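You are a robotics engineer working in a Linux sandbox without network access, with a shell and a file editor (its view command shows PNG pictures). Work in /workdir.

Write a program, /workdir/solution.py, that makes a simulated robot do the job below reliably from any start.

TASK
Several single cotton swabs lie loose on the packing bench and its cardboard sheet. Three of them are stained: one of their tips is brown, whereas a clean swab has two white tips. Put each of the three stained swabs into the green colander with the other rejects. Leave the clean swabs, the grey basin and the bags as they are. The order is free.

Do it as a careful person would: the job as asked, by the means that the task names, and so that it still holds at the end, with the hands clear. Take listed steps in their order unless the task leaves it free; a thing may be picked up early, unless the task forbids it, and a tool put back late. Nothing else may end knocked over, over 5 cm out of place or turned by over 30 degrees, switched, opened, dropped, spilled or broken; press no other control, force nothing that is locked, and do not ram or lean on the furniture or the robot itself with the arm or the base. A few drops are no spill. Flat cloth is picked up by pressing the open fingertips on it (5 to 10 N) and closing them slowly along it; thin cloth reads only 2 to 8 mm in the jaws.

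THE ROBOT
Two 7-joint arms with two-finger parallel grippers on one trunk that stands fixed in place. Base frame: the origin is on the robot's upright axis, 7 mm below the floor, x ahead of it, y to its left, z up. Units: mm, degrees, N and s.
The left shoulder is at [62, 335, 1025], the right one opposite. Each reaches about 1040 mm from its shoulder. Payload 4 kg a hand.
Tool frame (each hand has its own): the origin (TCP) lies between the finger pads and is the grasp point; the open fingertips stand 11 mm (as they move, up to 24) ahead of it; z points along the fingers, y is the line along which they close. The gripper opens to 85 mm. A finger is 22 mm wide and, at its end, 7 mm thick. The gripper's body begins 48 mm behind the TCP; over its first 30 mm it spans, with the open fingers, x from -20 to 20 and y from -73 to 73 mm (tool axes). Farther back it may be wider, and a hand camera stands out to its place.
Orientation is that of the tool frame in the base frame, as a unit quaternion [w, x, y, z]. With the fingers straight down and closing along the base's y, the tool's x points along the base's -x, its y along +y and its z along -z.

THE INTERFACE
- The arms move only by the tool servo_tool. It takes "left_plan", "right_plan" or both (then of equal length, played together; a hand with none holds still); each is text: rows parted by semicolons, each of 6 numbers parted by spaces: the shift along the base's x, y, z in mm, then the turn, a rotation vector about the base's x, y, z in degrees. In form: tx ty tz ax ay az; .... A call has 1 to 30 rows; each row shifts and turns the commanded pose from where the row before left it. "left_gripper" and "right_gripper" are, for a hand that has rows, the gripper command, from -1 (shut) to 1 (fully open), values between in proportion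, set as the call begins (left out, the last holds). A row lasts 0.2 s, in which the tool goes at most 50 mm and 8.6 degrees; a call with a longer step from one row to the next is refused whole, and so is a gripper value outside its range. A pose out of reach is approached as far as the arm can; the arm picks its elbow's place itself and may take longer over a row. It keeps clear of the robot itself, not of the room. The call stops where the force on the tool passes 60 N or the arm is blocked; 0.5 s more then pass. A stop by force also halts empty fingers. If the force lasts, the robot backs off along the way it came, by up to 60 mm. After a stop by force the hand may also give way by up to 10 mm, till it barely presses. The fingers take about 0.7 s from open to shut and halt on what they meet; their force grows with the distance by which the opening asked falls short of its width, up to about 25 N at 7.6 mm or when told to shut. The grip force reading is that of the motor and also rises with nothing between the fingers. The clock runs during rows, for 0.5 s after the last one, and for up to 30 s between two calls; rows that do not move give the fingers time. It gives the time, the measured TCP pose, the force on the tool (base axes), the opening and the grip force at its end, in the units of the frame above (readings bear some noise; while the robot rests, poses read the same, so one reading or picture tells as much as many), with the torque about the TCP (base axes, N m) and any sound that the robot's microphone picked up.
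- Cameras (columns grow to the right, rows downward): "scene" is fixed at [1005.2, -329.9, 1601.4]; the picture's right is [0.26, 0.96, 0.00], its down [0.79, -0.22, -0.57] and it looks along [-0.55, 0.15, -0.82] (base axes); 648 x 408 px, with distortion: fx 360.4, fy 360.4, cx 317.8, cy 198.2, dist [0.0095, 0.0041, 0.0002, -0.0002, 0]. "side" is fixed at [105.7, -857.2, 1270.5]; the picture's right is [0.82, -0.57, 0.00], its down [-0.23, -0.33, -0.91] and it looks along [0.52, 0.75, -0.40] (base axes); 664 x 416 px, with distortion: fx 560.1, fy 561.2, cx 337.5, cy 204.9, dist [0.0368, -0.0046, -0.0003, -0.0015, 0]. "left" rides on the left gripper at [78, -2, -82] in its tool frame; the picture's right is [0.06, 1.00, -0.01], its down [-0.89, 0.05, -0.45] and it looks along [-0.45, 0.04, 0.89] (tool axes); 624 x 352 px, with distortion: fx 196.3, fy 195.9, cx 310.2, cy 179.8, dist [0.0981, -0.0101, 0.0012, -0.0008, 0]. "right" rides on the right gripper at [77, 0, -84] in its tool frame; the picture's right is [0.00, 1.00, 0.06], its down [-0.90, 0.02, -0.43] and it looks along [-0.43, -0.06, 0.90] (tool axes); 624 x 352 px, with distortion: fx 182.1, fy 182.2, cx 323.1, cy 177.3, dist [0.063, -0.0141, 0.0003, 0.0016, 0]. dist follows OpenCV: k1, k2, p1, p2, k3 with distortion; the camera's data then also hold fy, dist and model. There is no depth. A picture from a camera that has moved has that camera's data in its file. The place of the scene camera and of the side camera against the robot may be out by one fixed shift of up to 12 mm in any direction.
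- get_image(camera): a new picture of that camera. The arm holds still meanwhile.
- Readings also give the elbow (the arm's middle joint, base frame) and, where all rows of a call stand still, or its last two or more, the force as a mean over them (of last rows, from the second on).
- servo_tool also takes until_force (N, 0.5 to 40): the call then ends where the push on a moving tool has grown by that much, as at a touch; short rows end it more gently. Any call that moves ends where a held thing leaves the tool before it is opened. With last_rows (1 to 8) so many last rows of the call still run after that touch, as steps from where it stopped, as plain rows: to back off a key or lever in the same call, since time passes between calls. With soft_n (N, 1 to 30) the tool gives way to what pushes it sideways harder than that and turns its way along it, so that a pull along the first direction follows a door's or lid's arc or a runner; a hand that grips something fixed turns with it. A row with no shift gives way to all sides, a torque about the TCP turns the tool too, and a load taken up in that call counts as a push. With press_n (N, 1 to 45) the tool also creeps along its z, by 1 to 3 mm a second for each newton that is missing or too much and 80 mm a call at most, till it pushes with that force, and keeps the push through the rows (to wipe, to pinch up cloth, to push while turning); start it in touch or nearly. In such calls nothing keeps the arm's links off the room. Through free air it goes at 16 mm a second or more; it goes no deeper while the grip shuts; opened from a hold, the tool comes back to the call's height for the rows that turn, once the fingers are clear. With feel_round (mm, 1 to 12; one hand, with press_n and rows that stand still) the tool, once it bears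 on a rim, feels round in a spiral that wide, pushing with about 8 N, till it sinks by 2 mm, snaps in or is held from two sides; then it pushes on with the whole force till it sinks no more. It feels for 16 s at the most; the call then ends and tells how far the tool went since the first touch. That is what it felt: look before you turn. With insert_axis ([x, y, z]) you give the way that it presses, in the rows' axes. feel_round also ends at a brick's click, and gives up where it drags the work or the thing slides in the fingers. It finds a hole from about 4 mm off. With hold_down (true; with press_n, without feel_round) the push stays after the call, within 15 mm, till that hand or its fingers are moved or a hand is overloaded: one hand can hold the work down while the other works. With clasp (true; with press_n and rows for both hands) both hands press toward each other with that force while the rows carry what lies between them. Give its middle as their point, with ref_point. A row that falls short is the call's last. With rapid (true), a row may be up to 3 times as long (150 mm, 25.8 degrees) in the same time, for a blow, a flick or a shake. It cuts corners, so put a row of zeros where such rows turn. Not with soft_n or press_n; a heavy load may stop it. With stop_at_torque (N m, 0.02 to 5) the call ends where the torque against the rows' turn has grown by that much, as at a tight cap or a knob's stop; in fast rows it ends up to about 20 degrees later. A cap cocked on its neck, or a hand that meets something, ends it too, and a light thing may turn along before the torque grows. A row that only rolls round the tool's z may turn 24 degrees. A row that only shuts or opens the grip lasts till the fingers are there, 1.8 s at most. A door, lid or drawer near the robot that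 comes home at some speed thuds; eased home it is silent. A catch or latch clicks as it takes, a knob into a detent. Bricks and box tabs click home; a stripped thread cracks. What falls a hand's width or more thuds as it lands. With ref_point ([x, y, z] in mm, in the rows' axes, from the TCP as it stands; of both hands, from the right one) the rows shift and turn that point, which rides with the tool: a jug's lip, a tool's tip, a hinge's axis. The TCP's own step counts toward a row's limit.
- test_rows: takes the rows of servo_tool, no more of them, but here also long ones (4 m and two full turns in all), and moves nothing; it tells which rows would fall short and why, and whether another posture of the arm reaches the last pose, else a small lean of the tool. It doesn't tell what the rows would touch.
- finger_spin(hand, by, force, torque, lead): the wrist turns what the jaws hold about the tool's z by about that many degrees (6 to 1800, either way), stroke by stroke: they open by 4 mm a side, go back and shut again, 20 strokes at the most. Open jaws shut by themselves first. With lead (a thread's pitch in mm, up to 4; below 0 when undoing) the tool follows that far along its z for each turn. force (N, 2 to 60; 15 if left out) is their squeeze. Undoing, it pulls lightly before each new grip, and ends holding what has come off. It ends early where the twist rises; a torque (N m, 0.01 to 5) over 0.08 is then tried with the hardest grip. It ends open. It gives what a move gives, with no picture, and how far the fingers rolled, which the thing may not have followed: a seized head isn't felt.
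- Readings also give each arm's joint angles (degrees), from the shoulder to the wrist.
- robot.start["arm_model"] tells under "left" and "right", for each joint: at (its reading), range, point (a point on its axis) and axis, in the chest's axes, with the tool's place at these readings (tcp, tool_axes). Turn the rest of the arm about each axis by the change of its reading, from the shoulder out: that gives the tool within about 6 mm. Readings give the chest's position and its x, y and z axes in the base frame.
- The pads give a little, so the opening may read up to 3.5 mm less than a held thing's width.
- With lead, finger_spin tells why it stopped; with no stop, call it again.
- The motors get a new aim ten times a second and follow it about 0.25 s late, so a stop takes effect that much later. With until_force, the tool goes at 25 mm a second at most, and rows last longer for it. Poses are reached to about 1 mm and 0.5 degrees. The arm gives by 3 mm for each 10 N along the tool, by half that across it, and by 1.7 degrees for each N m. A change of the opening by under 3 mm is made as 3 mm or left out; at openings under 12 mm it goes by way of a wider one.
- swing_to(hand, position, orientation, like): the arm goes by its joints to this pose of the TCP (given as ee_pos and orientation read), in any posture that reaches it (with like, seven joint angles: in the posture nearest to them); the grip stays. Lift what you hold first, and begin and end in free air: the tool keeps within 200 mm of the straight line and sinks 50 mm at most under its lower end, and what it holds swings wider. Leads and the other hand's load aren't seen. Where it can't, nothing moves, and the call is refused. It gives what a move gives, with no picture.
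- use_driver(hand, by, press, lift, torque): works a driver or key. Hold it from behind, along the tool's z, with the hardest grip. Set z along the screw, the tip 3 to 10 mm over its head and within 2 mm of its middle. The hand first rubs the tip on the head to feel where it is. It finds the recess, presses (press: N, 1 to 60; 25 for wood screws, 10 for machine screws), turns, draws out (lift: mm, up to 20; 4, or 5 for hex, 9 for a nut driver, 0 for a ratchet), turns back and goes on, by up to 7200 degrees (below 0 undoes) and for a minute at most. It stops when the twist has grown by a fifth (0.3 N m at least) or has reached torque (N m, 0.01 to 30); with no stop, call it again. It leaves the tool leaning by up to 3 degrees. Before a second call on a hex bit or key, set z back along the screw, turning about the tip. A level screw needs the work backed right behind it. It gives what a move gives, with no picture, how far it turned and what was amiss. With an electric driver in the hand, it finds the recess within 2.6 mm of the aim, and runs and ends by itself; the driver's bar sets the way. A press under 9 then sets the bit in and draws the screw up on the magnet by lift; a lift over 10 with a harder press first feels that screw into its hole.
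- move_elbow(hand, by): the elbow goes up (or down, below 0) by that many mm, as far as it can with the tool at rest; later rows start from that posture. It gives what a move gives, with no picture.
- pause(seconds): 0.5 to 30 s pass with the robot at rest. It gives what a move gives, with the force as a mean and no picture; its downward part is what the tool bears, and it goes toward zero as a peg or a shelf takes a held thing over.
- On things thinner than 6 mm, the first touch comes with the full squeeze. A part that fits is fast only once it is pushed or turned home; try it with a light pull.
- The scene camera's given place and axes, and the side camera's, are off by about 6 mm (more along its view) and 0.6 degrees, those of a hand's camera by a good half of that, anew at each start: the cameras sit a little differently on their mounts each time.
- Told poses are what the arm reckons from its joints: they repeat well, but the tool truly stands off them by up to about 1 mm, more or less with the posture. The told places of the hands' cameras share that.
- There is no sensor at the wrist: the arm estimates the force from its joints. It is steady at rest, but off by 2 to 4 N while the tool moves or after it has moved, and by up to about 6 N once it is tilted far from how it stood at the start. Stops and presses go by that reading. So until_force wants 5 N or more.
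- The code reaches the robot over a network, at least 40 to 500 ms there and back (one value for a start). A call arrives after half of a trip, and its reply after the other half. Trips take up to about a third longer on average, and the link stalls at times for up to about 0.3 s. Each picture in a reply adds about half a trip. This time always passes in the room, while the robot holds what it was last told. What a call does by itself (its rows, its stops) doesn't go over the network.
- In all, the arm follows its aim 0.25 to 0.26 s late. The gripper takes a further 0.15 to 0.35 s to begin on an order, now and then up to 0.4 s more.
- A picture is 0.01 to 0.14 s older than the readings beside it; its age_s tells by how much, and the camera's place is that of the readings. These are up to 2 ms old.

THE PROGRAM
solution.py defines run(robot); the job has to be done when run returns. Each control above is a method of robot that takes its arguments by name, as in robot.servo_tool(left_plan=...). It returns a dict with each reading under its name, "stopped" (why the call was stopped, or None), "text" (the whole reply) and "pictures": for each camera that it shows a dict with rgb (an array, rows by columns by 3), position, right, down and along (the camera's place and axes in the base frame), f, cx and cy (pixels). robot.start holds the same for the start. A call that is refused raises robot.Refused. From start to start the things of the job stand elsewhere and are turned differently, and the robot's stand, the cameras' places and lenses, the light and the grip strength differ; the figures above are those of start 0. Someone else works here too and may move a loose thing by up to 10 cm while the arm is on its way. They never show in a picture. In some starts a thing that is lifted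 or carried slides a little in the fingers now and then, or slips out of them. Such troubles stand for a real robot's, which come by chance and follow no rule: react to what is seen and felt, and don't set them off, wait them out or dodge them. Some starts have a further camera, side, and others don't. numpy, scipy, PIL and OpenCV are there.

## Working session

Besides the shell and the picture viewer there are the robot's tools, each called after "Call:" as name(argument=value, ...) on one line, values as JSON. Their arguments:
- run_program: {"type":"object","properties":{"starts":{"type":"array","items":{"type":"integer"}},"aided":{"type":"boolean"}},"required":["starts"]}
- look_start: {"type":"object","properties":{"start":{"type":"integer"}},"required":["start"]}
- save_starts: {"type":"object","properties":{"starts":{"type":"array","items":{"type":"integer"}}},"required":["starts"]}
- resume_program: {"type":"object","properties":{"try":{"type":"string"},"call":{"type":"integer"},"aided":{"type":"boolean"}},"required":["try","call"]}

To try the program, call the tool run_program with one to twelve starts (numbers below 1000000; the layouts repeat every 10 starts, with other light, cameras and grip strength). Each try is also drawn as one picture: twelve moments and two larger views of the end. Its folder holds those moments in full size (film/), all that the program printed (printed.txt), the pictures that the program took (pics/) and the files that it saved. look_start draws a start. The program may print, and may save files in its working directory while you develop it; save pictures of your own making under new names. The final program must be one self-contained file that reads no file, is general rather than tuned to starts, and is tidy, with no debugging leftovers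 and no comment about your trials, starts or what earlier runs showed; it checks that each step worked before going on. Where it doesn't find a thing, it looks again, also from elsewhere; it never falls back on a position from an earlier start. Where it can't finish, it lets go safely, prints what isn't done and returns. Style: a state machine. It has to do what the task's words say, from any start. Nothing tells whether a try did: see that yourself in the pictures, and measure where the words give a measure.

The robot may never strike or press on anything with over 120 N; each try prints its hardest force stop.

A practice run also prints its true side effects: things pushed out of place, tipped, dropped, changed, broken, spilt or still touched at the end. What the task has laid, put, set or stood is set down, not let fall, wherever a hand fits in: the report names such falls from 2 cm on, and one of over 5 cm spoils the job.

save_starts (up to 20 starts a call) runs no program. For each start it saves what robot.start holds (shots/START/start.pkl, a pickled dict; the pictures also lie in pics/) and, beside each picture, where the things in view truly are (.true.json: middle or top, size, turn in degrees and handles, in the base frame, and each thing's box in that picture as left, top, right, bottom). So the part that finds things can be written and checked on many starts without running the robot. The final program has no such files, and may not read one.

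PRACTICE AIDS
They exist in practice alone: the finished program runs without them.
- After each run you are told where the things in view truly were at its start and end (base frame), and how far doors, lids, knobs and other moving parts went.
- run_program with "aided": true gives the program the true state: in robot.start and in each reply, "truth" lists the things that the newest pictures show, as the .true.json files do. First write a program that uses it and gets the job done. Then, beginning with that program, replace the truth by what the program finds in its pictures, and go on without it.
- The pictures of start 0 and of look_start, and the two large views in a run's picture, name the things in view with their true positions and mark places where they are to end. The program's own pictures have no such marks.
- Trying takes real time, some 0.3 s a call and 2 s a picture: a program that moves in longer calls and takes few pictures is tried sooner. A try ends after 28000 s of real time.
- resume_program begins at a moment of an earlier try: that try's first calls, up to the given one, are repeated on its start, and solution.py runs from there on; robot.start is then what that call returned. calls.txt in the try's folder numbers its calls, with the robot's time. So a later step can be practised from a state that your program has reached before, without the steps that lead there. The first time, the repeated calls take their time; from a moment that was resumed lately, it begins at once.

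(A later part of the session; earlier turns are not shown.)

```bash
cd /workdir && ls && ls runs && wc -l src/*.py && cat runs/007_start50/printed.txt
```

```text
build.py
dev.py
droptest.py
ed.py
exp_head.py
final.py
final_v1.py
m.png
m2.png
m_left.png
m_right.png
m_scene.png
m_side.png
mock.py
pics
replay.py
runs
shots
solution.py
src
start0
t1.py
t2.py
t3.py
tools.py
003_start3
004_start1
004_start9
005_start42
005_start43
005_start44
005_start48
006_start40
006_start41
006_start46
006_start47
006_start49
006_start52
006_start53
006_start54
006_start58
007_start50
007_start51
007_start57
   62 src/a_head.py
  195 src/b_vision.py
  228 src/c_room.py
  186 src/d_arm.py
  118 src/e_plan.py
  318 src/f_job.py
 1107 total
STATE prepare
    3.6 left True [ 422.1  462.4 1059.4] [ 0.7 -0.4 -0.6] 85.2 [-2.3, -0.7, -1.5] [15, 12, 44, 93, -9, 78, 142]  
    11.9 right True [ 447.9 -171.3 1001.9] [ 0.2 -0.2  0.5] 85.2 [1.1, -2.4, -0.3] [27, 2, 7, 120, -5, 33, 8]  
    15.1 right True [ 447.5 -171.  1001.7] [-0.2  0.1  0.3] 0.0 [2.2, -1.7, -0.9] [27, 2, 7, 120, -4, 32, 7]  
STATE find_bench
    16.0 right True [ 447.4 -171.  1001.7] [-0.3  0.1  0.3] 0.0 [2.3, -1.7, -0.9] [27, 2, 7, 120, -4, 32, 7]  
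    LOOK [447.4, -171.0, 1001.7] [-0.048, 0.951, 0.211, 0.22] 0.0
STATE measure_room
    19.1 right True [ 539.  -301.8  912.9] [-0.2 -0.6 -0.1] 0.0 [1.3, -2.0, -0.7] [11, 18, 11, 120, -15, 17, 15]  
    LOOK [539.0, -301.8, 912.9] [-0.007, 0.974, 0.035, 0.223] 0.0
    21.7 right True [ 398.9 -184.8  913.2] [-0.   0.1  0.2] 0.0 [3.3, -1.4, -0.6] [28, 6, 6, 136, -7, 13, 8]  
    LOOK [398.9, -184.8, 913.2] [-0.045, 0.955, 0.204, 0.209] 0.0
    24.4 right True [356.   -8.9 913.4] [0.3 0.5 0.4] 0.0 [2.7, -2.4, 0.7] [46, 14, -2, 126, 0, 14, 1]  
    LOOK [356.0, -8.9, 913.4] [-0.09, 0.89, 0.398, 0.205] 0.0
    27.3 right True [579.8  39.8 913. ] [ 1.1 -0.4  0. ] 0.0 [3.1, -1.6, 0.7] [37, 35, 3, 89, -4, 30, 4]  
    LOOK [579.8, 39.8, 913.0] [-0.069, 0.927, 0.3, 0.215] 0.0
    30.3 right True [ 730.3 -168.4  912.9] [ 0.3 -0.2 -0.1] 0.0 [2.5, -2.0, 0.8] [17, 41, 6, 78, -8, 36, 7]  
    LOOK [730.3, -168.4, 912.9] [-0.028, 0.967, 0.12, 0.223] 0.0
camera error [1.2 1.  1.  1.  1.  1.  1.  1.  1.  1.  1.  0.8 0.8 0.8 0.8 0.8 0.8 0.8 0.8 0.8 0.8 0.8 0.8]
edge 929.9497 -46.5 -109.5
edge 574.3637 -137.0 -145.5
basin 0.90685475
posts 0.49365512 [69, 46]
    34.6 right True [ 874.  -322.3  951.8] [-0.3 -0.3 -0.2] 0.0 [3.3, -1.8, -1.9] [21, 56, 34, 52, -8, 42, -32]  
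    LOOK [874.0, -322.3, 951.8] [0.08, 0.915, -0.214, 0.333] 0.0
    37.0 right True [ 753.6 -340.7  952.1] [ 0.1 -0.6  0.1] 0.0 [3.5, -2.3, -2.3] [30, 41, 37, 86, -4, 24, -31]  
    LOOK [753.6, -340.7, 952.1] [0.08, 0.915, -0.214, 0.333] 0.0
edge 952.3366 -46.5 -112.5
edge 571.8584 -137.0 -148.5
basin 0.91382647
posts 0.49365512 [71, 43]
wall 0.9900781086512974 729.0 -8.0 0.2987331322261265
ROOM 726.570588235294 Room(bench=722.0298467517446, colander=Drum(top=array([408. , -30.3, 780. ]), radius=76.0), basin=Drum(top=array([592. , -70.3, 794. ]), radius=105.0), wall=Edge(point=array([ 828.2, -636.5,  722. ]), yaw=-46.5), posts=[Drum(top=array([622.1, 213.5, 824. ]), radius=24.0), Drum(top=array([826.6, -69.5, 824. ]), radius=24.0)], edges=[Edge(point=array([ 326.4, -107.7,  722. ]), yaw=-46.5), Edge(point=array([306.7,  78.3, 722. ]), yaw=-137.0)])
  seen [ 660. -339.  725.] -121 True True wood 0.23 shine 0.33 over 0.00 tan 0.07 c0 0.01 c1 0.02 dB 0.52 dR 0.37 yel 0.14 rg 0.09 out 0.14
  seen [ 808. -352.  725.] 26 True True wood 0.21 shine 0.31 over 0.00 tan 0.12 c0 0.01 c1 0.02 dB 0.53 dR 0.46 yel 0.12 rg 0.08 out 0.15
  seen [ 661. -337.  725.] -122 True True wood 0.29 shine 0.34 over 0.00 tan 0.12 c0 0.01 c1 0.03 dB 0.51 dR 0.37 yel 0.14 rg 0.10 out 0.12
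  seen [ 661. -336.  725.] -120 True True wood 0.29 shine 0.33 over 0.00 tan 0.16 c0 0.01 c1 0.03 dB 0.52 dR 0.38 yel 0.15 rg 0.08 out 0.11
  seen [ 808. -351.  725.] 25 True True wood 0.22 shine 0.35 over 0.00 tan 0.19 c0 0.01 c1 0.04 dB 0.66 dR 0.41 yel 0.23 rg 0.11 out 0.13
  seen [ 813. -277.  725.] -154 True True wood 0.19 shine 0.25 over 0.00 tan 0.21 c0 0.01 c1 0.03 dB 0.62 dR 0.40 yel 0.21 rg 0.08 out 0.28
  seen [ 806. -354.  725.] 26 True True wood 0.25 shine 0.38 over 0.00 tan 0.18 c0 0.01 c1 0.02 dB 0.64 dR 0.51 yel 0.19 rg 0.10 out 0.22
  seen [ 813. -278.  725.] -157 True True wood 0.20 shine 0.34 over 0.00 tan 0.16 c0 0.01 c1 0.02 dB 0.52 dR 0.36 yel 0.19 rg 0.09 out 0.18
  seen [ 813. -277.  725.] -157 True True wood 0.14 shine 0.27 over 0.00 tan 0.12 c0 0.01 c1 0.02 dB 0.57 dR 0.41 yel 0.14 rg 0.08 out 0.27
STATE choose
STATE inspect
    50.9 right True [ 632.5 -385.9  808.4] [ 0.2 -0.1 -0. ] 20.1 [1.6, -0.2, 1.1] [-36, 53, -34, 85, 8, 42, 69]  
    LOOK [632.5, -385.9, 808.4] [-0.095, 0.851, 0.49, 0.165] 20.1
  near [ 845.2 -465.9  724.5] -81 False False wood 0.44 shine 0.48 over 0.00 tan 0.15 c0 0.02 c1 0.04 dB -0.00 dR -0.09 yel 0.01 rg 0.01 out 0.59
  near [ 589.4 -217.3  724.5] -27 False False wood 0.28 shine 0.45 over 0.00 tan 0.24 c0 0.02 c1 0.04 dB 0.03 dR -0.03 yel -0.03 rg 0.01 out 0.78
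  near [ 805.1 -352.2  724.5] 25 True True wood 0.24 shine 0.40 over 0.00 tan 0.19 c0 0.02 c1 0.02 dB 0.62 dR 0.48 yel 0.21 rg 0.09 out 0.21
  near [ 657.8 -338.7  724.5] -121 True True wood 0.21 shine 0.29 over 0.00 tan 0.13 c0 0.02 c1 0.03 dB 0.60 dR 0.36 yel 0.24 rg 0.12 out 0.20
  grasp Grasp(pose=Pose(tip=array([ 657.8, -338.7,  722. ]), yaw=59.00000000000001, pitch=22), opening=20.0, choice=(0, 22, 0)) 13.041712906591531
STATE straddle
    53.0 right True [ 657.3 -339.8  788.2] [ 0.2  0.1 -0.2] 20.1 [0.4, -0.6, 1.3] [-29, 55, -32, 83, 9, 39, 64]  
    54.0 right True [ 657.6 -339.8  769.8] [ 0.5  0.1 -0.6] 20.1 [1.7, -1.5, 0.6] [-29, 57, -32, 83, 9, 37, 64]  
    57.1 right False [ 657.9 -340.4  753.5] [ 0.8 -0.5 27.1] 20.1 [0.8, -1.9, 1.8] [-29, 59, -31, 83, 10, 35, 65] stopped in row 12 (right hand): the force on the tool changed by as much as 
    LOOK [657.9, -340.4, 753.5] [-0.094, 0.853, 0.486, 0.165] 20.1
  between (array([-0.2, -2.2,  0. ]), True, {'wood': 0.35105515, 'shine': 0.42290193, 'over': 0.0, 'tan': 0.21512842178344727, 'c0': 0.034252644, 'c1': 0.13621855, 'dB': 0.8626871, 'dR': 0.34017563, 'yel': 0.31103038787841797, 'rg': 0.14629077911376953, 'out': 0.2679286}) touch 5.0993255540331575
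STATE pinch
    59.0 right True [ 657.5 -339.9  753.4] [-0.4  0.5  1.4] 2.1 [0.0, -1.5, 5.4] [-28, 58, -31, 84, 9, 35, 64]  
    60.5 right True [ 657.3 -340.3  788.7] [-0.6  0.1  0.2] 2.1 [1.8, 0.0, -0.3] [-29, 55, -32, 83, 9, 38, 64]  
STATE carry
    62.7 right True [ 550.1 -225.8  836.6] [-1.   0.5  0.1] 2.1 [2.1, -1.1, 1.2] [-18, 37, -28, 110, 3, 20, 43]  
    64.5 right True [ 550.5 -226.   836.4] [-0.6  0.3 -0.1] 14.1 [2.3, -1.1, 1.2] [-18, 37, -29, 110, 3, 21, 43]  
DROPPED Pose(tip=array([ 552. , -225.2,  810.1]), yaw=49.431657505652424, pitch=22.000000000000007)
    66.7 right True [ 550.5 -226.   836.4] [-0.6  0.3 -0.1] 0.0 [2.3, -1.1, 1.2] [-18, 37, -29, 110, 3, 21, 43]  
STATE lost
    68.8 right True [ 550.5 -226.   836.4] [-0.6  0.3 -0.1] 14.1 [2.3, -1.1, 1.2] [-18, 37, -29, 110, 3, 21, 43]  
    70.0 right True [ 550.4 -226.1  863.1] [-0.7  0.2 -0.4] 14.1 [2.5, -2.5, -0.4] [-19, 34, -30, 109, 2, 25, 43]  
STATE survey
    71.3 right True [ 550.3 -226.   863.3] [-0.8  0.3 -0.2] 14.1 [1.2, -1.5, 1.3] [-15, 33, -24, 109, -6, 25, 51]  
    73.4 right True [ 538.8 -300.2  899.2] [-0.4  1.   0.8] 0.0 [2.6, -1.6, -1.4] [8, 20, 6, 121, -12, 13, 11]  
    LOOK [538.8, -300.2, 899.2] [-0.009, 0.974, 0.03, 0.226] 0.0
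    76.0 right True [ 398.9 -184.7  897.8] [-0.3  0.1 -0.6] 0.0 [1.7, -0.3, 1.1] [26, 9, 3, 137, -5, 10, 6]  
    LOOK [398.9, -184.7, 897.8] [-0.042, 0.957, 0.201, 0.204] 0.0
    78.7 right True [354.9  -8.6 898.2] [-0.8  0.8 -0.2] 0.0 [3.1, -1.7, 0.5] [46, 16, -1, 128, 1, 10, 0]  
    LOOK [354.9, -8.6, 898.2] [-0.089, 0.891, 0.395, 0.206] 0.0
    81.5 right True [578.4  40.4 897.9] [-0.3  0.2 -0.5] 0.0 [0.5, -1.9, -0.4] [37, 36, 3, 90, -4, 27, 4]  
    LOOK [578.4, 40.4, 897.9] [-0.068, 0.927, 0.301, 0.215] 0.0
    84.6 right True [ 729.3 -168.3  897.8] [-0.7 -0.1 -0.6] 0.0 [1.7, -2.3, -0.4] [16, 42, 6, 78, -8, 34, 6]  
    LOOK [729.3, -168.3, 897.8] [-0.028, 0.968, 0.118, 0.221] 0.0
    87.5 right True [ 728.7 -381.2  898.5] [-0.1 -0.2  0.1] 0.0 [1.6, -2.0, -0.9] [0, 40, 8, 83, -10, 32, 8]  
    LOOK [728.7, -381.2, 898.5] [0.007, 0.974, -0.036, 0.225] 0.0
  seen [ 551. -218.  725.] -128 True True wood 0.22 shine 0.35 over 0.00 tan 0.21 c0 0.02 c1 0.02 dB 0.61 dR 0.43 yel 0.22 rg 0.10 out 0.23
  seen [ 555. -221.  725.] -130 True True wood 0.31 shine 0.49 over 0.00 tan 0.20 c0 0.02 c1 0.02 dB 0.54 dR 0.37 yel 0.21 rg 0.11 out 0.38
  seen [ 557. -227.  725.] -133 True True wood 0.26 shine 0.41 over -0.00 tan 0.26 c0 0.02 c1 0.03 dB 0.58 dR 0.48 yel 0.23 rg 0.10 out 0.35
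  seen [ 813. -277.  725.] -156 True True wood 0.19 shine 0.27 over 0.00 tan 0.23 c0 0.01 c1 0.03 dB 0.59 dR 0.40 yel 0.25 rg 0.10 out 0.16
  seen [ 807. -354.  725.] 26 True True wood 0.25 shine 0.38 over 0.00 tan 0.16 c0 0.01 c1 0.03 dB 0.71 dR 0.50 yel 0.20 rg 0.11 out 0.23
  seen [ 813. -278.  725.] -157 True True wood 0.23 shine 0.34 over 0.00 tan 0.17 c0 0.01 c1 0.02 dB 0.61 dR 0.42 yel 0.19 rg 0.09 out 0.24
  seen [ 806. -352.  725.] 26 True True wood 0.16 shine 0.30 over 0.00 tan 0.13 c0 0.01 c1 0.02 dB 0.68 dR 0.50 yel 0.16 rg 0.10 out 0.28
  seen [ 812. -277.  725.] -158 True True wood 0.10 shine 0.24 over 0.00 tan 0.13 c0 0.01 c1 0.02 dB 0.75 dR 0.41 yel 0.18 rg 0.11 out 0.45
STATE choose
STATE inspect
    96.8 right True [ 512.9 -270.3  808. ] [-1.   0.3 -0.4] 20.1 [0.2, -2.3, 2.3] [-24, 38, -27, 118, -6, 14, 59]  
    LOOK [512.9, -270.3, 808.0] [-0.08, 0.89, 0.414, 0.175] 20.1
  near [ 599.5 -219.1  724.5] -27 False False wood 0.25 shine 0.53 over 0.00 tan 0.27 c0 0.02 c1 0.03 dB 0.14 dR -0.05 yel -0.02 rg 0.02 out 0.82
  near [ 552.6 -219.3  724.5] -129 True True wood 0.23 shine 0.39 over 0.00 tan 0.24 c0 0.02 c1 0.03 dB 0.64 dR 0.45 yel 0.25 rg 0.10 out 0.21
  near [ 487.6 -121.4  724.5] -29 False False wood 0.07 shine 0.13 over 0.02 tan 0.12 c0 0.02 c1 0.17 dB 0.08 dR -0.02 yel 0.14 rg 0.07 out 0.24
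  grasp Grasp(pose=Pose(tip=array([ 548.1, -224.8,  722. ]), yaw=51.0, pitch=22), opening=20.0, choice=(0, 22, -7)) 8.351173337972472
STATE straddle
    99.0 right True [ 546.7 -225.3  792.9] [-0.6  0.5 -0.6] 20.1 [-0.2, -2.8, 1.0] [-14, 41, -23, 112, -6, 14, 55]  
    100.0 right True [ 546.5 -225.9  766.5] [-0.8 -0.1 -1. ] 20.1 [1.1, -1.8, 0.9] [-14, 45, -23, 113, -6, 10, 56]  
    102.2 right False [ 546.5 -225.9  757.3] [-0.8 -0.1 17.8] 20.1 [1.0, -2.3, 2.4] [-14, 46, -23, 113, -5, 9, 56] stopped in row 8 (right hand): the force on the tool changed by as much as  
    LOOK [546.5, -225.9, 757.3] [-0.082, 0.886, 0.421, 0.174] 20.1
  between None touch 8.893228853938467
    103.9 right True [ 546.5 -226.2  793.9] [ 0.  -0.3  0.4] 20.1 [1.7, -1.4, 0.9] [-14, 41, -24, 112, -6, 14, 54]  
STATE inspect
    105.0 right True [ 511.6 -268.9  808.7] [-0.6  0.3  0.3] 20.1 [0.7, -0.8, 0.4] [-25, 38, -28, 118, -5, 14, 59]  
    LOOK [511.6, -268.9, 808.7] [-0.082, 0.886, 0.421, 0.174] 20.1
  near [ 599.7 -219.2  724.5] -27 False False wood 0.26 shine 0.49 over 0.00 tan 0.30 c0 0.02 c1 0.03 dB 0.09 dR -0.01 yel 0.02 rg 0.02 out 0.76
  near [ 543.  -215.6  724.5] -128 False False wood 0.18 shine 0.40 over 0.00 tan 0.28 c0 0.02 c1 0.03 dB 0.34 dR 0.13 yel 0.14 rg 0.06 out 0.48
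STATE choose
STATE inspect
    109.2 right True [ 759.6 -300.8  808.3] [-0.4  0.  -0.1] 20.1 [1.7, -1.4, 1.5] [-5, 54, -7, 72, -6, 35, 29]  
    LOOK [759.6, -300.8, 808.3] [-0.039, 0.962, 0.195, 0.188] 20.1
  near [ 805.2 -354.8  724.5] 25 True True wood 0.27 shine 0.42 over 0.00 tan 0.17 c0 0.02 c1 0.02 dB 0.71 dR 0.49 yel 0.23 rg 0.11 out 0.23
  near [ 845.9 -468.9  724.5] -81 False False wood 0.26 shine 0.37 over 0.00 tan 0.12 c0 0.02 c1 0.02 dB 0.02 dR -0.10 yel -0.01 rg 0.00 out 0.48
  near [ 810.8 -278.5  724.5] -156 True True wood 0.18 shine 0.33 over 0.00 tan 0.18 c0 0.02 c1 0.02 dB 0.77 dR 0.42 yel 0.25 rg 0.12 out 0.37
  grasp Grasp(pose=Pose(tip=array([ 810.8, -278.5,  722. ]), yaw=23.999999999999993, pitch=22), opening=20.0, choice=(0, 22, 0)) 19.76032904537543
STATE straddle
    111.3 right True [ 809. -279.  793.] [-0.5  0.  -0.5] 20.1 [1.1, -2.5, 1.4] [-2, 61, -6, 58, -5, 42, 28]  
    112.3 right True [ 808.9 -279.1  767.4] [-0.6 -0.1 -0.1] 20.1 [1.1, -1.3, 0.2] [-2, 63, -6, 58, -5, 39, 28]  
    115.2 right False [ 809.7 -279.   753.6] [ 0.2  0.  14.1] 20.1 [1.6, -1.3, 1.5] [-2, 64, -6, 58, -5, 38, 28] stopped in row 11 (right hand): the force on the tool changed by as much as 
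    LOOK [809.7, -279.0, 753.6] [-0.04, 0.96, 0.204, 0.187] 20.1
  between (array([-0.5, -1.3,  0. ]), True, {'wood': 0.3237648, 'shine': 0.36321467, 'over': 0.0, 'tan': 0.2739710807800293, 'c0': 0.026400566, 'c1': 0.045542717, 'dB': 0.77351046, 'dR': 0.34837627, 'yel': 0.3730130195617676, 'rg': 0.14868593215942383, 'out': 0.41239458}) touch 5.195991513997228
STATE pinch
    117.1 right True [ 809.4 -278.   753.4] [-0.3  1.   1.3] 2.1 [0.6, -1.0, 3.7] [-2, 64, -6, 58, -5, 37, 28]  
    118.6 right True [ 809.5 -279.4  788.5] [-0.2 -0.4 -0. ] 2.1 [2.2, -2.1, -0.3] [-2, 62, -6, 58, -5, 41, 28]  
STATE carry
    124.6 right True [407.2 -31.1 836.4] [ 0.3  0.1 -0.1] 2.1 [1.1, -1.1, 0.1] [42, 27, 2, 124, -11, 7, 12]  
STATE aim
    LOOK [407.2, -31.1, 836.4] [-0.067, 0.919, 0.346, 0.177] 2.1
  rim Drum(top=array([407., -32., 780.]), radius=76.76000000000002) 0.60942256
STATE lay
    128.5 right True [407.3 -31.1 809.4] [ 0.4  0.1 -0.1] 2.1 [2.8, -1.6, 2.0] [40, 31, 0, 125, -11, 2, 12]  
    LOOK [407.3, -31.1, 809.4] [-0.067, 0.919, 0.346, 0.177] 2.1
  rim Drum(top=array([408.4, -31.8, 780. ]), radius=76.0) 0.58735937
    131.0 right True [407.1 -31.2 809.3] [ 0.2 -0.  -0.2] 14.1 [2.7, -1.7, 2.0] [40, 31, 0, 125, -11, 2, 12]  
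    132.6 right True [407.1 -30.8 863.8] [0.2 0.4 0.3] 14.1 [1.7, -0.9, 0.1] [44, 23, 4, 123, -10, 13, 11]  
STATE choose
STATE inspect
    137.6 right True [ 755.2 -379.5  808.8] [-0.1 -0.6  0.4] 20.1 [1.7, -1.2, -0.3] [-13, 54, -6, 70, -12, 38, 44]  
    LOOK [755.2, -379.5, 808.8] [-0.042, 0.957, 0.219, 0.185] 20.1
  near [ 845.5 -467.2  724.5] -81 False False wood 0.30 shine 0.42 over 0.00 tan 0.13 c0 0.02 c1 0.02 dB 0.01 dR -0.12 yel -0.00 rg 0.00 out 0.49
  near [ 804.9 -352.7  724.5] 25 True True wood 0.19 shine 0.33 over 0.00 tan 0.16 c0 0.02 c1 0.02 dB 0.71 dR 0.49 yel 0.21 rg 0.11 out 0.29
  grasp Grasp(pose=Pose(tip=array([ 804.9, -352.7,  722. ]), yaw=25.000000000000007, pitch=22), opening=20.0, choice=(0, 22, 0)) inf
STATE straddle
    139.6 right True [ 804.2 -353.7  793.1] [ 0.6 -0.4 -0.4] 20.1 [1.6, -0.7, -0.1] [-8, 61, -4, 57, -12, 44, 39]  
    140.7 right True [ 803.9 -353.5  767.2] [ 0.3 -0.2 -0.3] 20.1 [1.5, -1.4, -0.3] [-8, 63, -4, 58, -12, 41, 40]  
    143.5 right False [ 804.  -353.5  753.5] [ 0.4 -0.2 14. ] 20.1 [0.3, -1.1, 0.6] [-8, 64, -4, 58, -12, 40, 40] stopped in row 11 (right hand): the force on the tool changed by as much as 
    LOOK [804.0, -353.5, 753.5] [-0.041, 0.959, 0.212, 0.185] 20.1
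< truncated lines 203-211 >
....9, -1.5, 0.9] [-2, 42, -8, 91, -11, 28, 38]  
STATE lost
    155.7 right True [ 670.8 -247.1  836.1] [-0.5 -0.4 -0.4] 14.1 [2.9, -1.5, 0.8] [-2, 42, -8, 91, -11, 28, 38]  
    157.0 right True [ 670.9 -247.1  863.4] [-0.4 -0.4 -0.1] 14.1 [1.0, -1.8, 0.1] [-2, 40, -7, 89, -11, 32, 37]  
STATE survey
    157.9 right True [ 670.9 -247.3  863.1] [-0.4 -0.6 -0.4] 14.1 [0.9, -1.8, 0.2] [-2, 40, -7, 89, -11, 32, 37]  
    160.4 right True [ 538.7 -301.3  898.1] [-0.5 -0.1 -0.3] 0.0 [2.9, -1.6, -0.4] [9, 20, 7, 121, -14, 13, 14]  
    LOOK [538.7, -301.3, 898.1] [-0.008, 0.973, 0.032, 0.227] 0.0
    163.0 right True [ 398.9 -185.1  898.7] [-0.3 -0.3  0.3] 0.0 [1.6, -2.2, 0.5] [26, 9, 4, 137, -8, 10, 9]  
    LOOK [398.9, -185.1, 898.7] [-0.045, 0.957, 0.2, 0.206] 0.0
    165.7 right True [355.3  -9.  898.5] [-0.4  0.4  0.1] 0.0 [1.8, -1.5, 0.5] [47, 16, 0, 128, -1, 10, 2]  
    LOOK [355.3, -9.0, 898.5] [-0.09, 0.891, 0.394, 0.207] 0.0
    168.6 right True [578.8  39.9 897.9] [ 0.1 -0.3 -0.5] 0.0 [1.3, -1.7, -0.1] [38, 36, 4, 91, -6, 27, 5]  
    LOOK [578.8, 39.9, 897.9] [-0.07, 0.927, 0.3, 0.215] 0.0
    171.8 right True [ 729.9 -169.2  898.3] [-0.1 -1.  -0.1] 0.0 [1.5, -2.4, 0.3] [17, 42, 7, 79, -10, 34, 8]  
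    LOOK [729.9, -169.2, 898.3] [-0.029, 0.967, 0.119, 0.223] 0.0
    174.7 right True [ 728.8 -381.8  898. ] [ 0.  -0.8 -0.4] 0.0 [2.2, -1.5, 0.0] [1, 40, 9, 83, -12, 32, 10]  
    LOOK [728.8, -381.8, 898.0] [0.006, 0.973, -0.037, 0.226] 0.0
  seen [ 673. -243.  725.] 32 True True wood 0.19 shine 0.39 over 0.00 tan 0.24 c0 0.02 c1 0.02 dB 0.65 dR 0.47 yel 0.22 rg 0.13 out 0.14
  seen [ 676. -245.  725.] 32 True True wood 0.22 shine 0.40 over 0.02 tan 0.26 c0 0.01 c1 0.02 dB 0.65 dR 0.53 yel 0.21 rg 0.12 out 0.13
  seen [ 547. -221.  725.] -129 True True wood 0.28 shine 0.42 over 0.00 tan 0.26 c0 0.02 c1 0.03 dB 0.46 dR 0.21 yel 0.15 rg 0.07 out 0.46
  seen [ 676. -248.  725.] 31 True False wood 0.20 shine 0.39 over 0.02 tan 0.29 c0 0.01 c1 0.03 dB 0.79 dR 0.50 yel 0.26 rg 0.12 out 0.06
  seen [ 673. -252.  725.] 31 True True wood 0.18 shine 0.42 over 0.00 tan 0.29 c0 0.02 c1 0.03 dB 0.79 dR 0.44 yel 0.29 rg 0.14 out 0.08
STATE choose
STATE inspect
    183.7 right True [ 511.1 -265.6  807.1] [ 0.2 -0.1 -1.3] 20.1 [1.2, -1.6, 1.3] [-23, 38, -27, 118, -8, 14, 62]  
    LOOK [511.1, -265.6, 807.1] [-0.084, 0.887, 0.42, 0.172] 20.1
  near [ 599.  -219.8  724.5] -27 False False wood 0.27 shine 0.50 over 0.00 tan 0.28 c0 0.02 c1 0.03 dB 0.02 dR -0.05 yel 0.01 rg 0.01 out 0.82
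  near [ 675.1 -245.3  724.5] 32 True True wood 0.21 shine 0.47 over 0.00 tan 0.31 c0 0.02 c1 0.03 dB 0.77 dR 0.48 yel 0.29 rg 0.14 out 0.15
  near [ 542.9 -216.3  724.5] -129 True True wood 0.20 shine 0.42 over 0.00 tan 0.27 c0 0.02 c1 0.03 dB 0.42 dR 0.20 yel 0.14 rg 0.07 out 0.44
  near [ 469.5 -112.1  724.5] 152 False False wood 0.04 shine 0.08 over 0.00 tan 0.09 c0 0.02 c1 0.14 dB 0.32 dR 0.13 yel 0.09 rg 0.07 out 0.19
  grasp Grasp(pose=Pose(tip=array([ 538.5, -221.7,  722. ]), yaw=51.0, pitch=22), opening=20.0, choice=(0, 22, -7)) 8.351173337972472
STATE straddle
    185.9 right True [ 537.4 -224.1  792.3] [-0.2 -1.3 -1.2] 20.1 [0.2, -2.3, 1.0] [-14, 40, -22, 114, -9, 14, 57]  
    186.9 right True [ 536.8 -222.9  766.4] [-0.8 -0.1 -1.1] 20.1 [0.9, -0.3, 1.7] [-13, 44, -22, 114, -8, 9, 57]  
    189.2 right False [ 537.2 -223.7  757.3] [-0.4 -0.9 17.8] 20.1 [2.2, -0.7, 1.3] [-13, 45, -22, 114, -8, 8, 58] stopped in row 8 (right hand): the force on the tool changed by as much as  
    LOOK [537.2, -223.7, 757.3] [-0.082, 0.887, 0.421, 0.172] 20.1
  between (array([-1.7, -3.7,  0. ]), False, {'wood': 0.3076949, 'shine': 0.6011443, 'over': -0.0028187751, 'tan': 0.32621335983276367, 'c0': 0.035492897, 'c1': 0.054149628, 'dB': 0.5767889, 'dR': 0.07342911, 'yel': 0.21492910385131836, 'rg': 0.09705162048339844, 'out': 0.40541714}) touch 8.897794293715378
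STATE pinch
    191.1 right True [ 537.8 -223.7  757.2] [0.6 0.  1.4] 2.1 [2.0, -1.5, 5.8] [-13, 45, -22, 114, -8, 8, 58]  
    192.4 right True [ 537.3 -223.3  789.2] [0.1 0.4 0.7] 2.1 [1.7, -1.6, 1.6] [-14, 41, -23, 114, -8, 13, 56]  
STATE carry
    195.6 right True [406.8 -43.9 836.7] [0.2 0.4 0.2] 2.1 [1.5, -1.2, 1.6] [40, 26, 2, 126, -20, 6, 22]  
STATE aim
    LOOK [406.8, -43.9, 836.7] [-0.068, 0.918, 0.348, 0.178] 2.1
  rim Drum(top=array([408.1, -31.7, 780. ]), radius=76.0) 0.64822435
STATE lay
    199.5 right True [407.1 -44.3 809.7] [0.5 0.  0.2] 2.1 [2.3, -1.5, 1.0] [37, 31, -2, 127, -20, 1, 23]  
    LOOK [407.1, -44.3, 809.7] [-0.068, 0.918, 0.348, 0.177] 2.1
  rim Drum(top=array([407.9, -32.5, 780. ]), radius=76.76000000000002) 0.6219329
    202.0 right True [407.3 -44.1 810.1] [0.7 0.2 0.6] 14.1 [2.2, -1.6, 0.9] [37, 31, -2, 127, -20, 1, 23]  
    203.6 right True [406.2 -44.1 863.9] [-0.4  0.2  0.4] 14.1 [1.4, -1.2, 0.1] [43, 22, 6, 124, -18, 12, 20]  
STATE choose
STATE inspect
    207.3 right True [ 590.4 -298.4  807.1] [0.2 0.1 0.7] 20.1 [1.6, -2.7, 0.6] [-45, 55, -43, 124, 11, -20, 46]  
    LOOK [590.4, -298.4, 807.1] [-0.11, 0.881, 0.253, 0.383] 20.1
  near [ 850.5 -467.   724.5] -81 False False wood 0.33 shine 0.46 over 0.00 tan 0.13 c0 0.01 c1 0.03 dB -0.01 dR -0.11 yel 0.00 rg -0.01 out 0.55
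  near [ 597.9 -217.4  724.5] -27 False False wood 0.27 shine 0.49 over 0.00 tan 0.26 c0 0.02 c1 0.04 dB 0.04 dR -0.04 yel -0.01 rg 0.02 out 0.82
  near [ 674.6 -243.3  724.5] 32 True True wood 0.19 shine 0.44 over 0.00 tan 0.27 c0 0.02 c1 0.02 dB 0.71 dR 0.48 yel 0.26 rg 0.13 out 0.14
  grasp Grasp(pose=Pose(tip=array([ 674.6, -243.3,  722. ]), yaw=31.99999999999999, pitch=47), opening=20.0, choice=(0, 47, 0)) 9.425748644695648
STATE straddle
    210.4 right True [ 666.5 -247.7  791.8] [0.2 0.9 0.3] 20.1 [3.0, -2.4, 0.7] [-32, 58, -40, 112, 4, -17, 46]  
    211.4 right True [ 666.  -247.7  766.2] [-0.3  0.9  0.7] 20.1 [2.9, -2.6, 1.5] [-31, 62, -39, 111, 5, -19, 47]  
    213.8 right False [ 665.7 -248.2  755.6] [-0.6  0.4 18.1] 20.1 [1.9, -3.1, 2.5] [-31, 63, -38, 111, 6, -20, 47] stopped in row 9 (right hand): the force on the tool changed by as much as  
    LOOK [665.7, -248.2, 755.6] [-0.109, 0.882, 0.253, 0.383] 20.1
  between (array([-4.6, -4. ,  0. ]), True, {'wood': 0.34496403, 'shine': 0.50030243, 'over': 0.0, 'tan': 0.32234811782836914, 'c0': 0.036382675, 'c1': 0.053828716, 'dB': 0.7632184, 'dR': 0.44627905, 'yel': 0.23167085647583008, 'rg': 0.08198213577270508, 'out': 0.30611616}) touch 9.143261297004415
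STATE pinch
    215.7 right True [ 666.6 -247.4  755.2] [0.9 0.8 1.1] 2.1 [2.6, -2.8, 4.1] [-31, 63, -39, 111, 6, -20, 47]  
    216.9 right True [ 666.2 -247.9  785.8] [ 0.5  0.3 -0.8] 2.1 [3.0, -1.3, -0.4] [-32, 59, -40, 112, 5, -18, 46]  
STATE carry
    218.4 right True [ 631.6 -227.6  833.9] [ 1.1  0.  -0.6] 2.1 [2.8, -2.2, 0.7] [-27, 48, -38, 121, -3, -23, 40]  
    220.2 right True [ 631.1 -227.5  833.8] [ 0.6  0.1 -0.7] 14.1 [3.7, -1.7, 0.5] [-27, 48, -38, 121, -3, -23, 40]  
DROPPED Pose(tip=array([ 639.3, -223.1,  810.1]), yaw=27.12491233463237, pitch=47.0)
    222.3 right True [ 631.1 -227.5  833.8] [ 0.6  0.1 -0.7] 0.0 [3.7, -1.8, 0.5] [-27, 48, -38, 121, -3, -23, 40]  
STATE lost
    224.5 right True [ 631.1 -227.5  833.8] [ 0.6  0.1 -0.7] 14.1 [3.6, -1.8, 0.5] [-27, 48, -38, 121, -3, -23, 40]  
    225.8 right True [ 630.9 -227.5  861.2] [ 0.4  0.1 -0.3] 14.1 [2.5, -3.2, 0.4] [-28, 44, -39, 120, -4, -19, 39]  
STATE survey
    228.1 right True [ 631.1 -227.1  861.1] [ 0.6  0.5 -0.4] 14.1 [2.5, -1.9, 0.1] [-14, 39, -20, 121, 28, -22, 1]  
    230.6 right True [ 539.8 -300.7  898.3] [ 0.6  0.5 -0.1] 0.0 [2.1, -1.2, -0.7] [-3, 20, -8, 121, 11, 13, -10]  
    LOOK [539.8, -300.7, 898.3] [-0.008, 0.973, 0.035, 0.228] 0.0
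    233.2 right True [ 399.9 -184.8  898.4] [ 0.7 -0.  -0. ] 0.0 [1.6, -1.8, -0.2] [7, 10, -16, 136, 12, 10, -10]  
    LOOK [399.9, -184.8, 898.4] [-0.046, 0.956, 0.205, 0.204] 0.0
    235.9 right True [356.2  -8.6 897.6] [ 0.5  0.8 -0.8] 0.0 [0.9, -1.6, 1.2] [35, 17, -14, 127, 20, 11, -19]  
    LOOK [356.2, -8.6, 897.6] [-0.092, 0.889, 0.399, 0.205] 0.0
    238.7 right True [579.8  40.7 897.9] [ 1.1  0.5 -0.5] 0.0 [1.0, -2.2, 0.5] [26, 37, -14, 90, 17, 28, -13]  
    LOOK [579.8, 40.7, 897.9] [-0.072, 0.926, 0.302, 0.214] 0.0
    241.8 right True [ 730.9 -168.5  897.9] [ 0.9 -0.3 -0.5] 0.0 [1.6, -1.3, 0.2] [7, 43, -12, 78, 14, 34, -9]  
    LOOK [730.9, -168.5, 897.9] [-0.029, 0.967, 0.119, 0.224] 0.0
    244.7 right True [ 729.4 -381.1  898.1] [ 0.6 -0.1 -0.3] 0.0 [1.6, -1.5, -0.8] [-10, 40, -9, 83, 10, 31, -6]  
    LOOK [729.4, -381.1, 898.1] [0.005, 0.973, -0.031, 0.227] 0.0
  seen [ 644. -223.  725.] 25 True False wood 0.09 shine 0.04 over 0.00 tan 0.24 c0 0.02 c1 0.04 dB 0.49 dR 0.27 yel 0.25 rg 0.10 out 0.16
STATE choose
STATE inspect
    253.9 right True [ 555.5 -292.4  806.2] [ 0.8  0.4 -0.2] 20.1 [2.2, -2.0, 0.0] [-48, 54, -42, 126, 34, -17, 32]  
    LOOK [555.5, -292.4, 806.2] [-0.137, 0.86, 0.314, 0.378] 20.1
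  near [ 598.1 -222.8  724.5] -27 False False wood 0.24 shine 0.47 over 0.00 tan 0.21 c0 0.02 c1 0.04 dB -0.07 dR -0.10 yel -0.03 rg -0.02 out 0.70
  near [ 653.  -213.2  724.5] 24 True False wood 0.06 shine 0.15 over 0.01 tan 0.23 c0 0.02 c1 0.17 dB 0.56 dR 0.27 yel 0.25 rg 0.11 out 0.19
  grasp Grasp(pose=Pose(tip=array([ 641.1, -218.5,  722. ]), yaw=39.00000000000001, pitch=27), opening=24.227076169766146, choice=(15, 27, -13)) 0.8896972412867701
STATE straddle
    257.5 right True [ 639.6 -220.4  793.2] [ 0.8 -0.1 -0.3] 24.0 [1.1, -0.7, -0.2] [-17, 49, -31, 101, 26, 14, 16]  
    258.5 right True [ 639.7 -219.5  767.5] [ 0.9  0.8 -0. ] 24.0 [1.1, -1.8, -0.3] [-16, 51, -28, 101, 26, 10, 15]  
    260.8 right False [ 639.2 -220.5  757.3] [ 0.4 -0.2 17.8] 24.0 [1.2, -1.8, 2.3] [-15, 52, -28, 101, 26, 9, 15] stopped in row 8 (right hand): the force on the tool changed by as much as  
    LOOK [639.2, -220.5, 757.3] [-0.079, 0.916, 0.326, 0.222] 24.0
  between (array([-11.9,  -5.2,   0. ]), False, {'wood': 0.12664652, 'shine': 0.43784004, 'over': 0.0, 'tan': 0.13825130462646484, 'c0': 0.044430256, 'c1': 0.072453976, 'dB': -0.5774727, 'dR': -0.21113968, 'yel': -0.177886962890625, 'rg': -0.04968404769897461, 'out': 0.084311604}) touch 8.897054990010247
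STATE pinch
    262.6 right True [ 640.2 -220.2  757.3] [1.  0.3 1.5] 2.1 [-0.2, -1.3, 4.4] [-15, 52, -27, 101, 26, 9, 15]  
    263.9 right True [ 639.4 -220.1  788.4] [ 0.2  0.4 -0.1] 2.1 [2.2, -2.1, 0.4] [-17, 49, -30, 101, 25, 13, 16]  
STATE carry
    268.9 right True [390.8 -35.1 836.5] [ 0.6  0.3 -0. ] 2.1 [1.3, -0.8, 1.1] [42, 26, 0, 132, 1, -5, -1]  
STATE aim
    LOOK [390.8, -35.1, 836.5] [-0.083, 0.911, 0.34, 0.217] 2.1
  rim Drum(top=array([412.1, -38.5, 780. ]), radius=76.76000000000002) 0.64221776
STATE lay
    272.7 right True [390.8 -35.1 809.3] [ 0.6  0.3 -0.2] 2.1 [2.0, 0.0, 1.1] [42, 31, 0, 133, 0, -10, -1]  
    LOOK [390.8, -35.1, 809.3] [-0.082, 0.911, 0.34, 0.216] 2.1
  rim Drum(top=array([412.5, -39.4, 780. ]), radius=76.76000000000002) 0.63010335
    275.4 right True [390.9 -35.  809.6] [0.7 0.4 0.1] 14.1 [2.0, 0.0, 1.1] [42, 30, 0, 133, 0, -10, -1]  
    277.1 right True [390.7 -35.2 864. ] [0.5 0.2 0.5] 14.1 [1.3, -1.3, 0.2] [42, 21, 0, 130, 0, 1, -1]  
STATE choose
STATE survey
    278.0 right True [390.8 -35.1 864. ] [0.6 0.3 0.5] 14.1 [1.5, -1.4, 0.1] [42, 21, 0, 130, 0, 2, -1]  
    281.8 right True [ 540.3 -301.7  898.7] [ 1.1 -0.5  0.3] 0.0 [2.0, -2.0, 0.3] [2, 20, 0, 120, -2, 14, 4]  
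    LOOK [540.3, -301.7, 898.7] [-0.009, 0.974, 0.033, 0.223] 0.0
    284.5 right True [ 399.2 -185.1  898.9] [-0.  -0.3  0.5] 0.0 [1.9, -2.1, 0.0] [19, 9, -4, 137, 2, 10, -1]  
    LOOK [399.2, -185.1, 898.9] [-0.043, 0.957, 0.201, 0.204] 0.0
    287.1 right True [356.2  -8.5 898.9] [0.5 0.9 0.5] 0.0 [1.5, -1.2, 1.4] [41, 16, -7, 127, 9, 11, -8]  
    LOOK [356.2, -8.5, 898.9] [-0.091, 0.891, 0.396, 0.205] 0.0
    290.0 right True [579.6  39.2 899.1] [ 0.9 -1.   0.7] 0.0 [0.5, -1.0, -0.1] [32, 36, -6, 90, 6, 28, -4]  
    LOOK [579.6, 39.2, 899.1] [-0.07, 0.927, 0.301, 0.214] 0.0
    293.1 right True [ 730.8 -169.   899.3] [ 0.8 -0.8  0.9] 0.0 [2.7, -1.9, 0.3] [12, 42, -2, 78, 2, 34, -1]  
    LOOK [730.8, -169.0, 899.3] [-0.026, 0.967, 0.12, 0.223] 0.0
    296.1 right True [ 729.7 -381.2  898.5] [ 0.9 -0.2  0.1] 0.0 [1.9, -1.5, -0.3] [-4, 40, 0, 83, -1, 31, 2]  
    LOOK [729.7, -381.2, 898.5] [0.007, 0.974, -0.035, 0.226] 0.0
STATE finish
    302.6 right True [ 729.8 -381.   898.6] [1.  0.  0.2] 0.0 [1.8, -1.6, -0.4] [-4, 40, 1, 83, -1, 31, 2]  
    306.2 right True [ 448.3 -172.  1001.7] [ 0.6 -0.9  0.3] 0.0 [2.1, -1.4, 0.9] [6, 3, -15, 119, -2, 32, 6]  
STATE report
Done: the stained swabs are in the colander, and none is left on the bench.
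                                                                                                                                                                                                                                                                                                                                                                                                                                                                                                                                                                                                                                                                                                                                                                                                                                                                                                                                                                                                                                                                                                                                                                                                                                                                                                                                                                                                                                                                                                                                                                                                                                                                                                                                                                                                                                                                                                                                                                                                                                                                                                                                                                                                                                                                                        
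```

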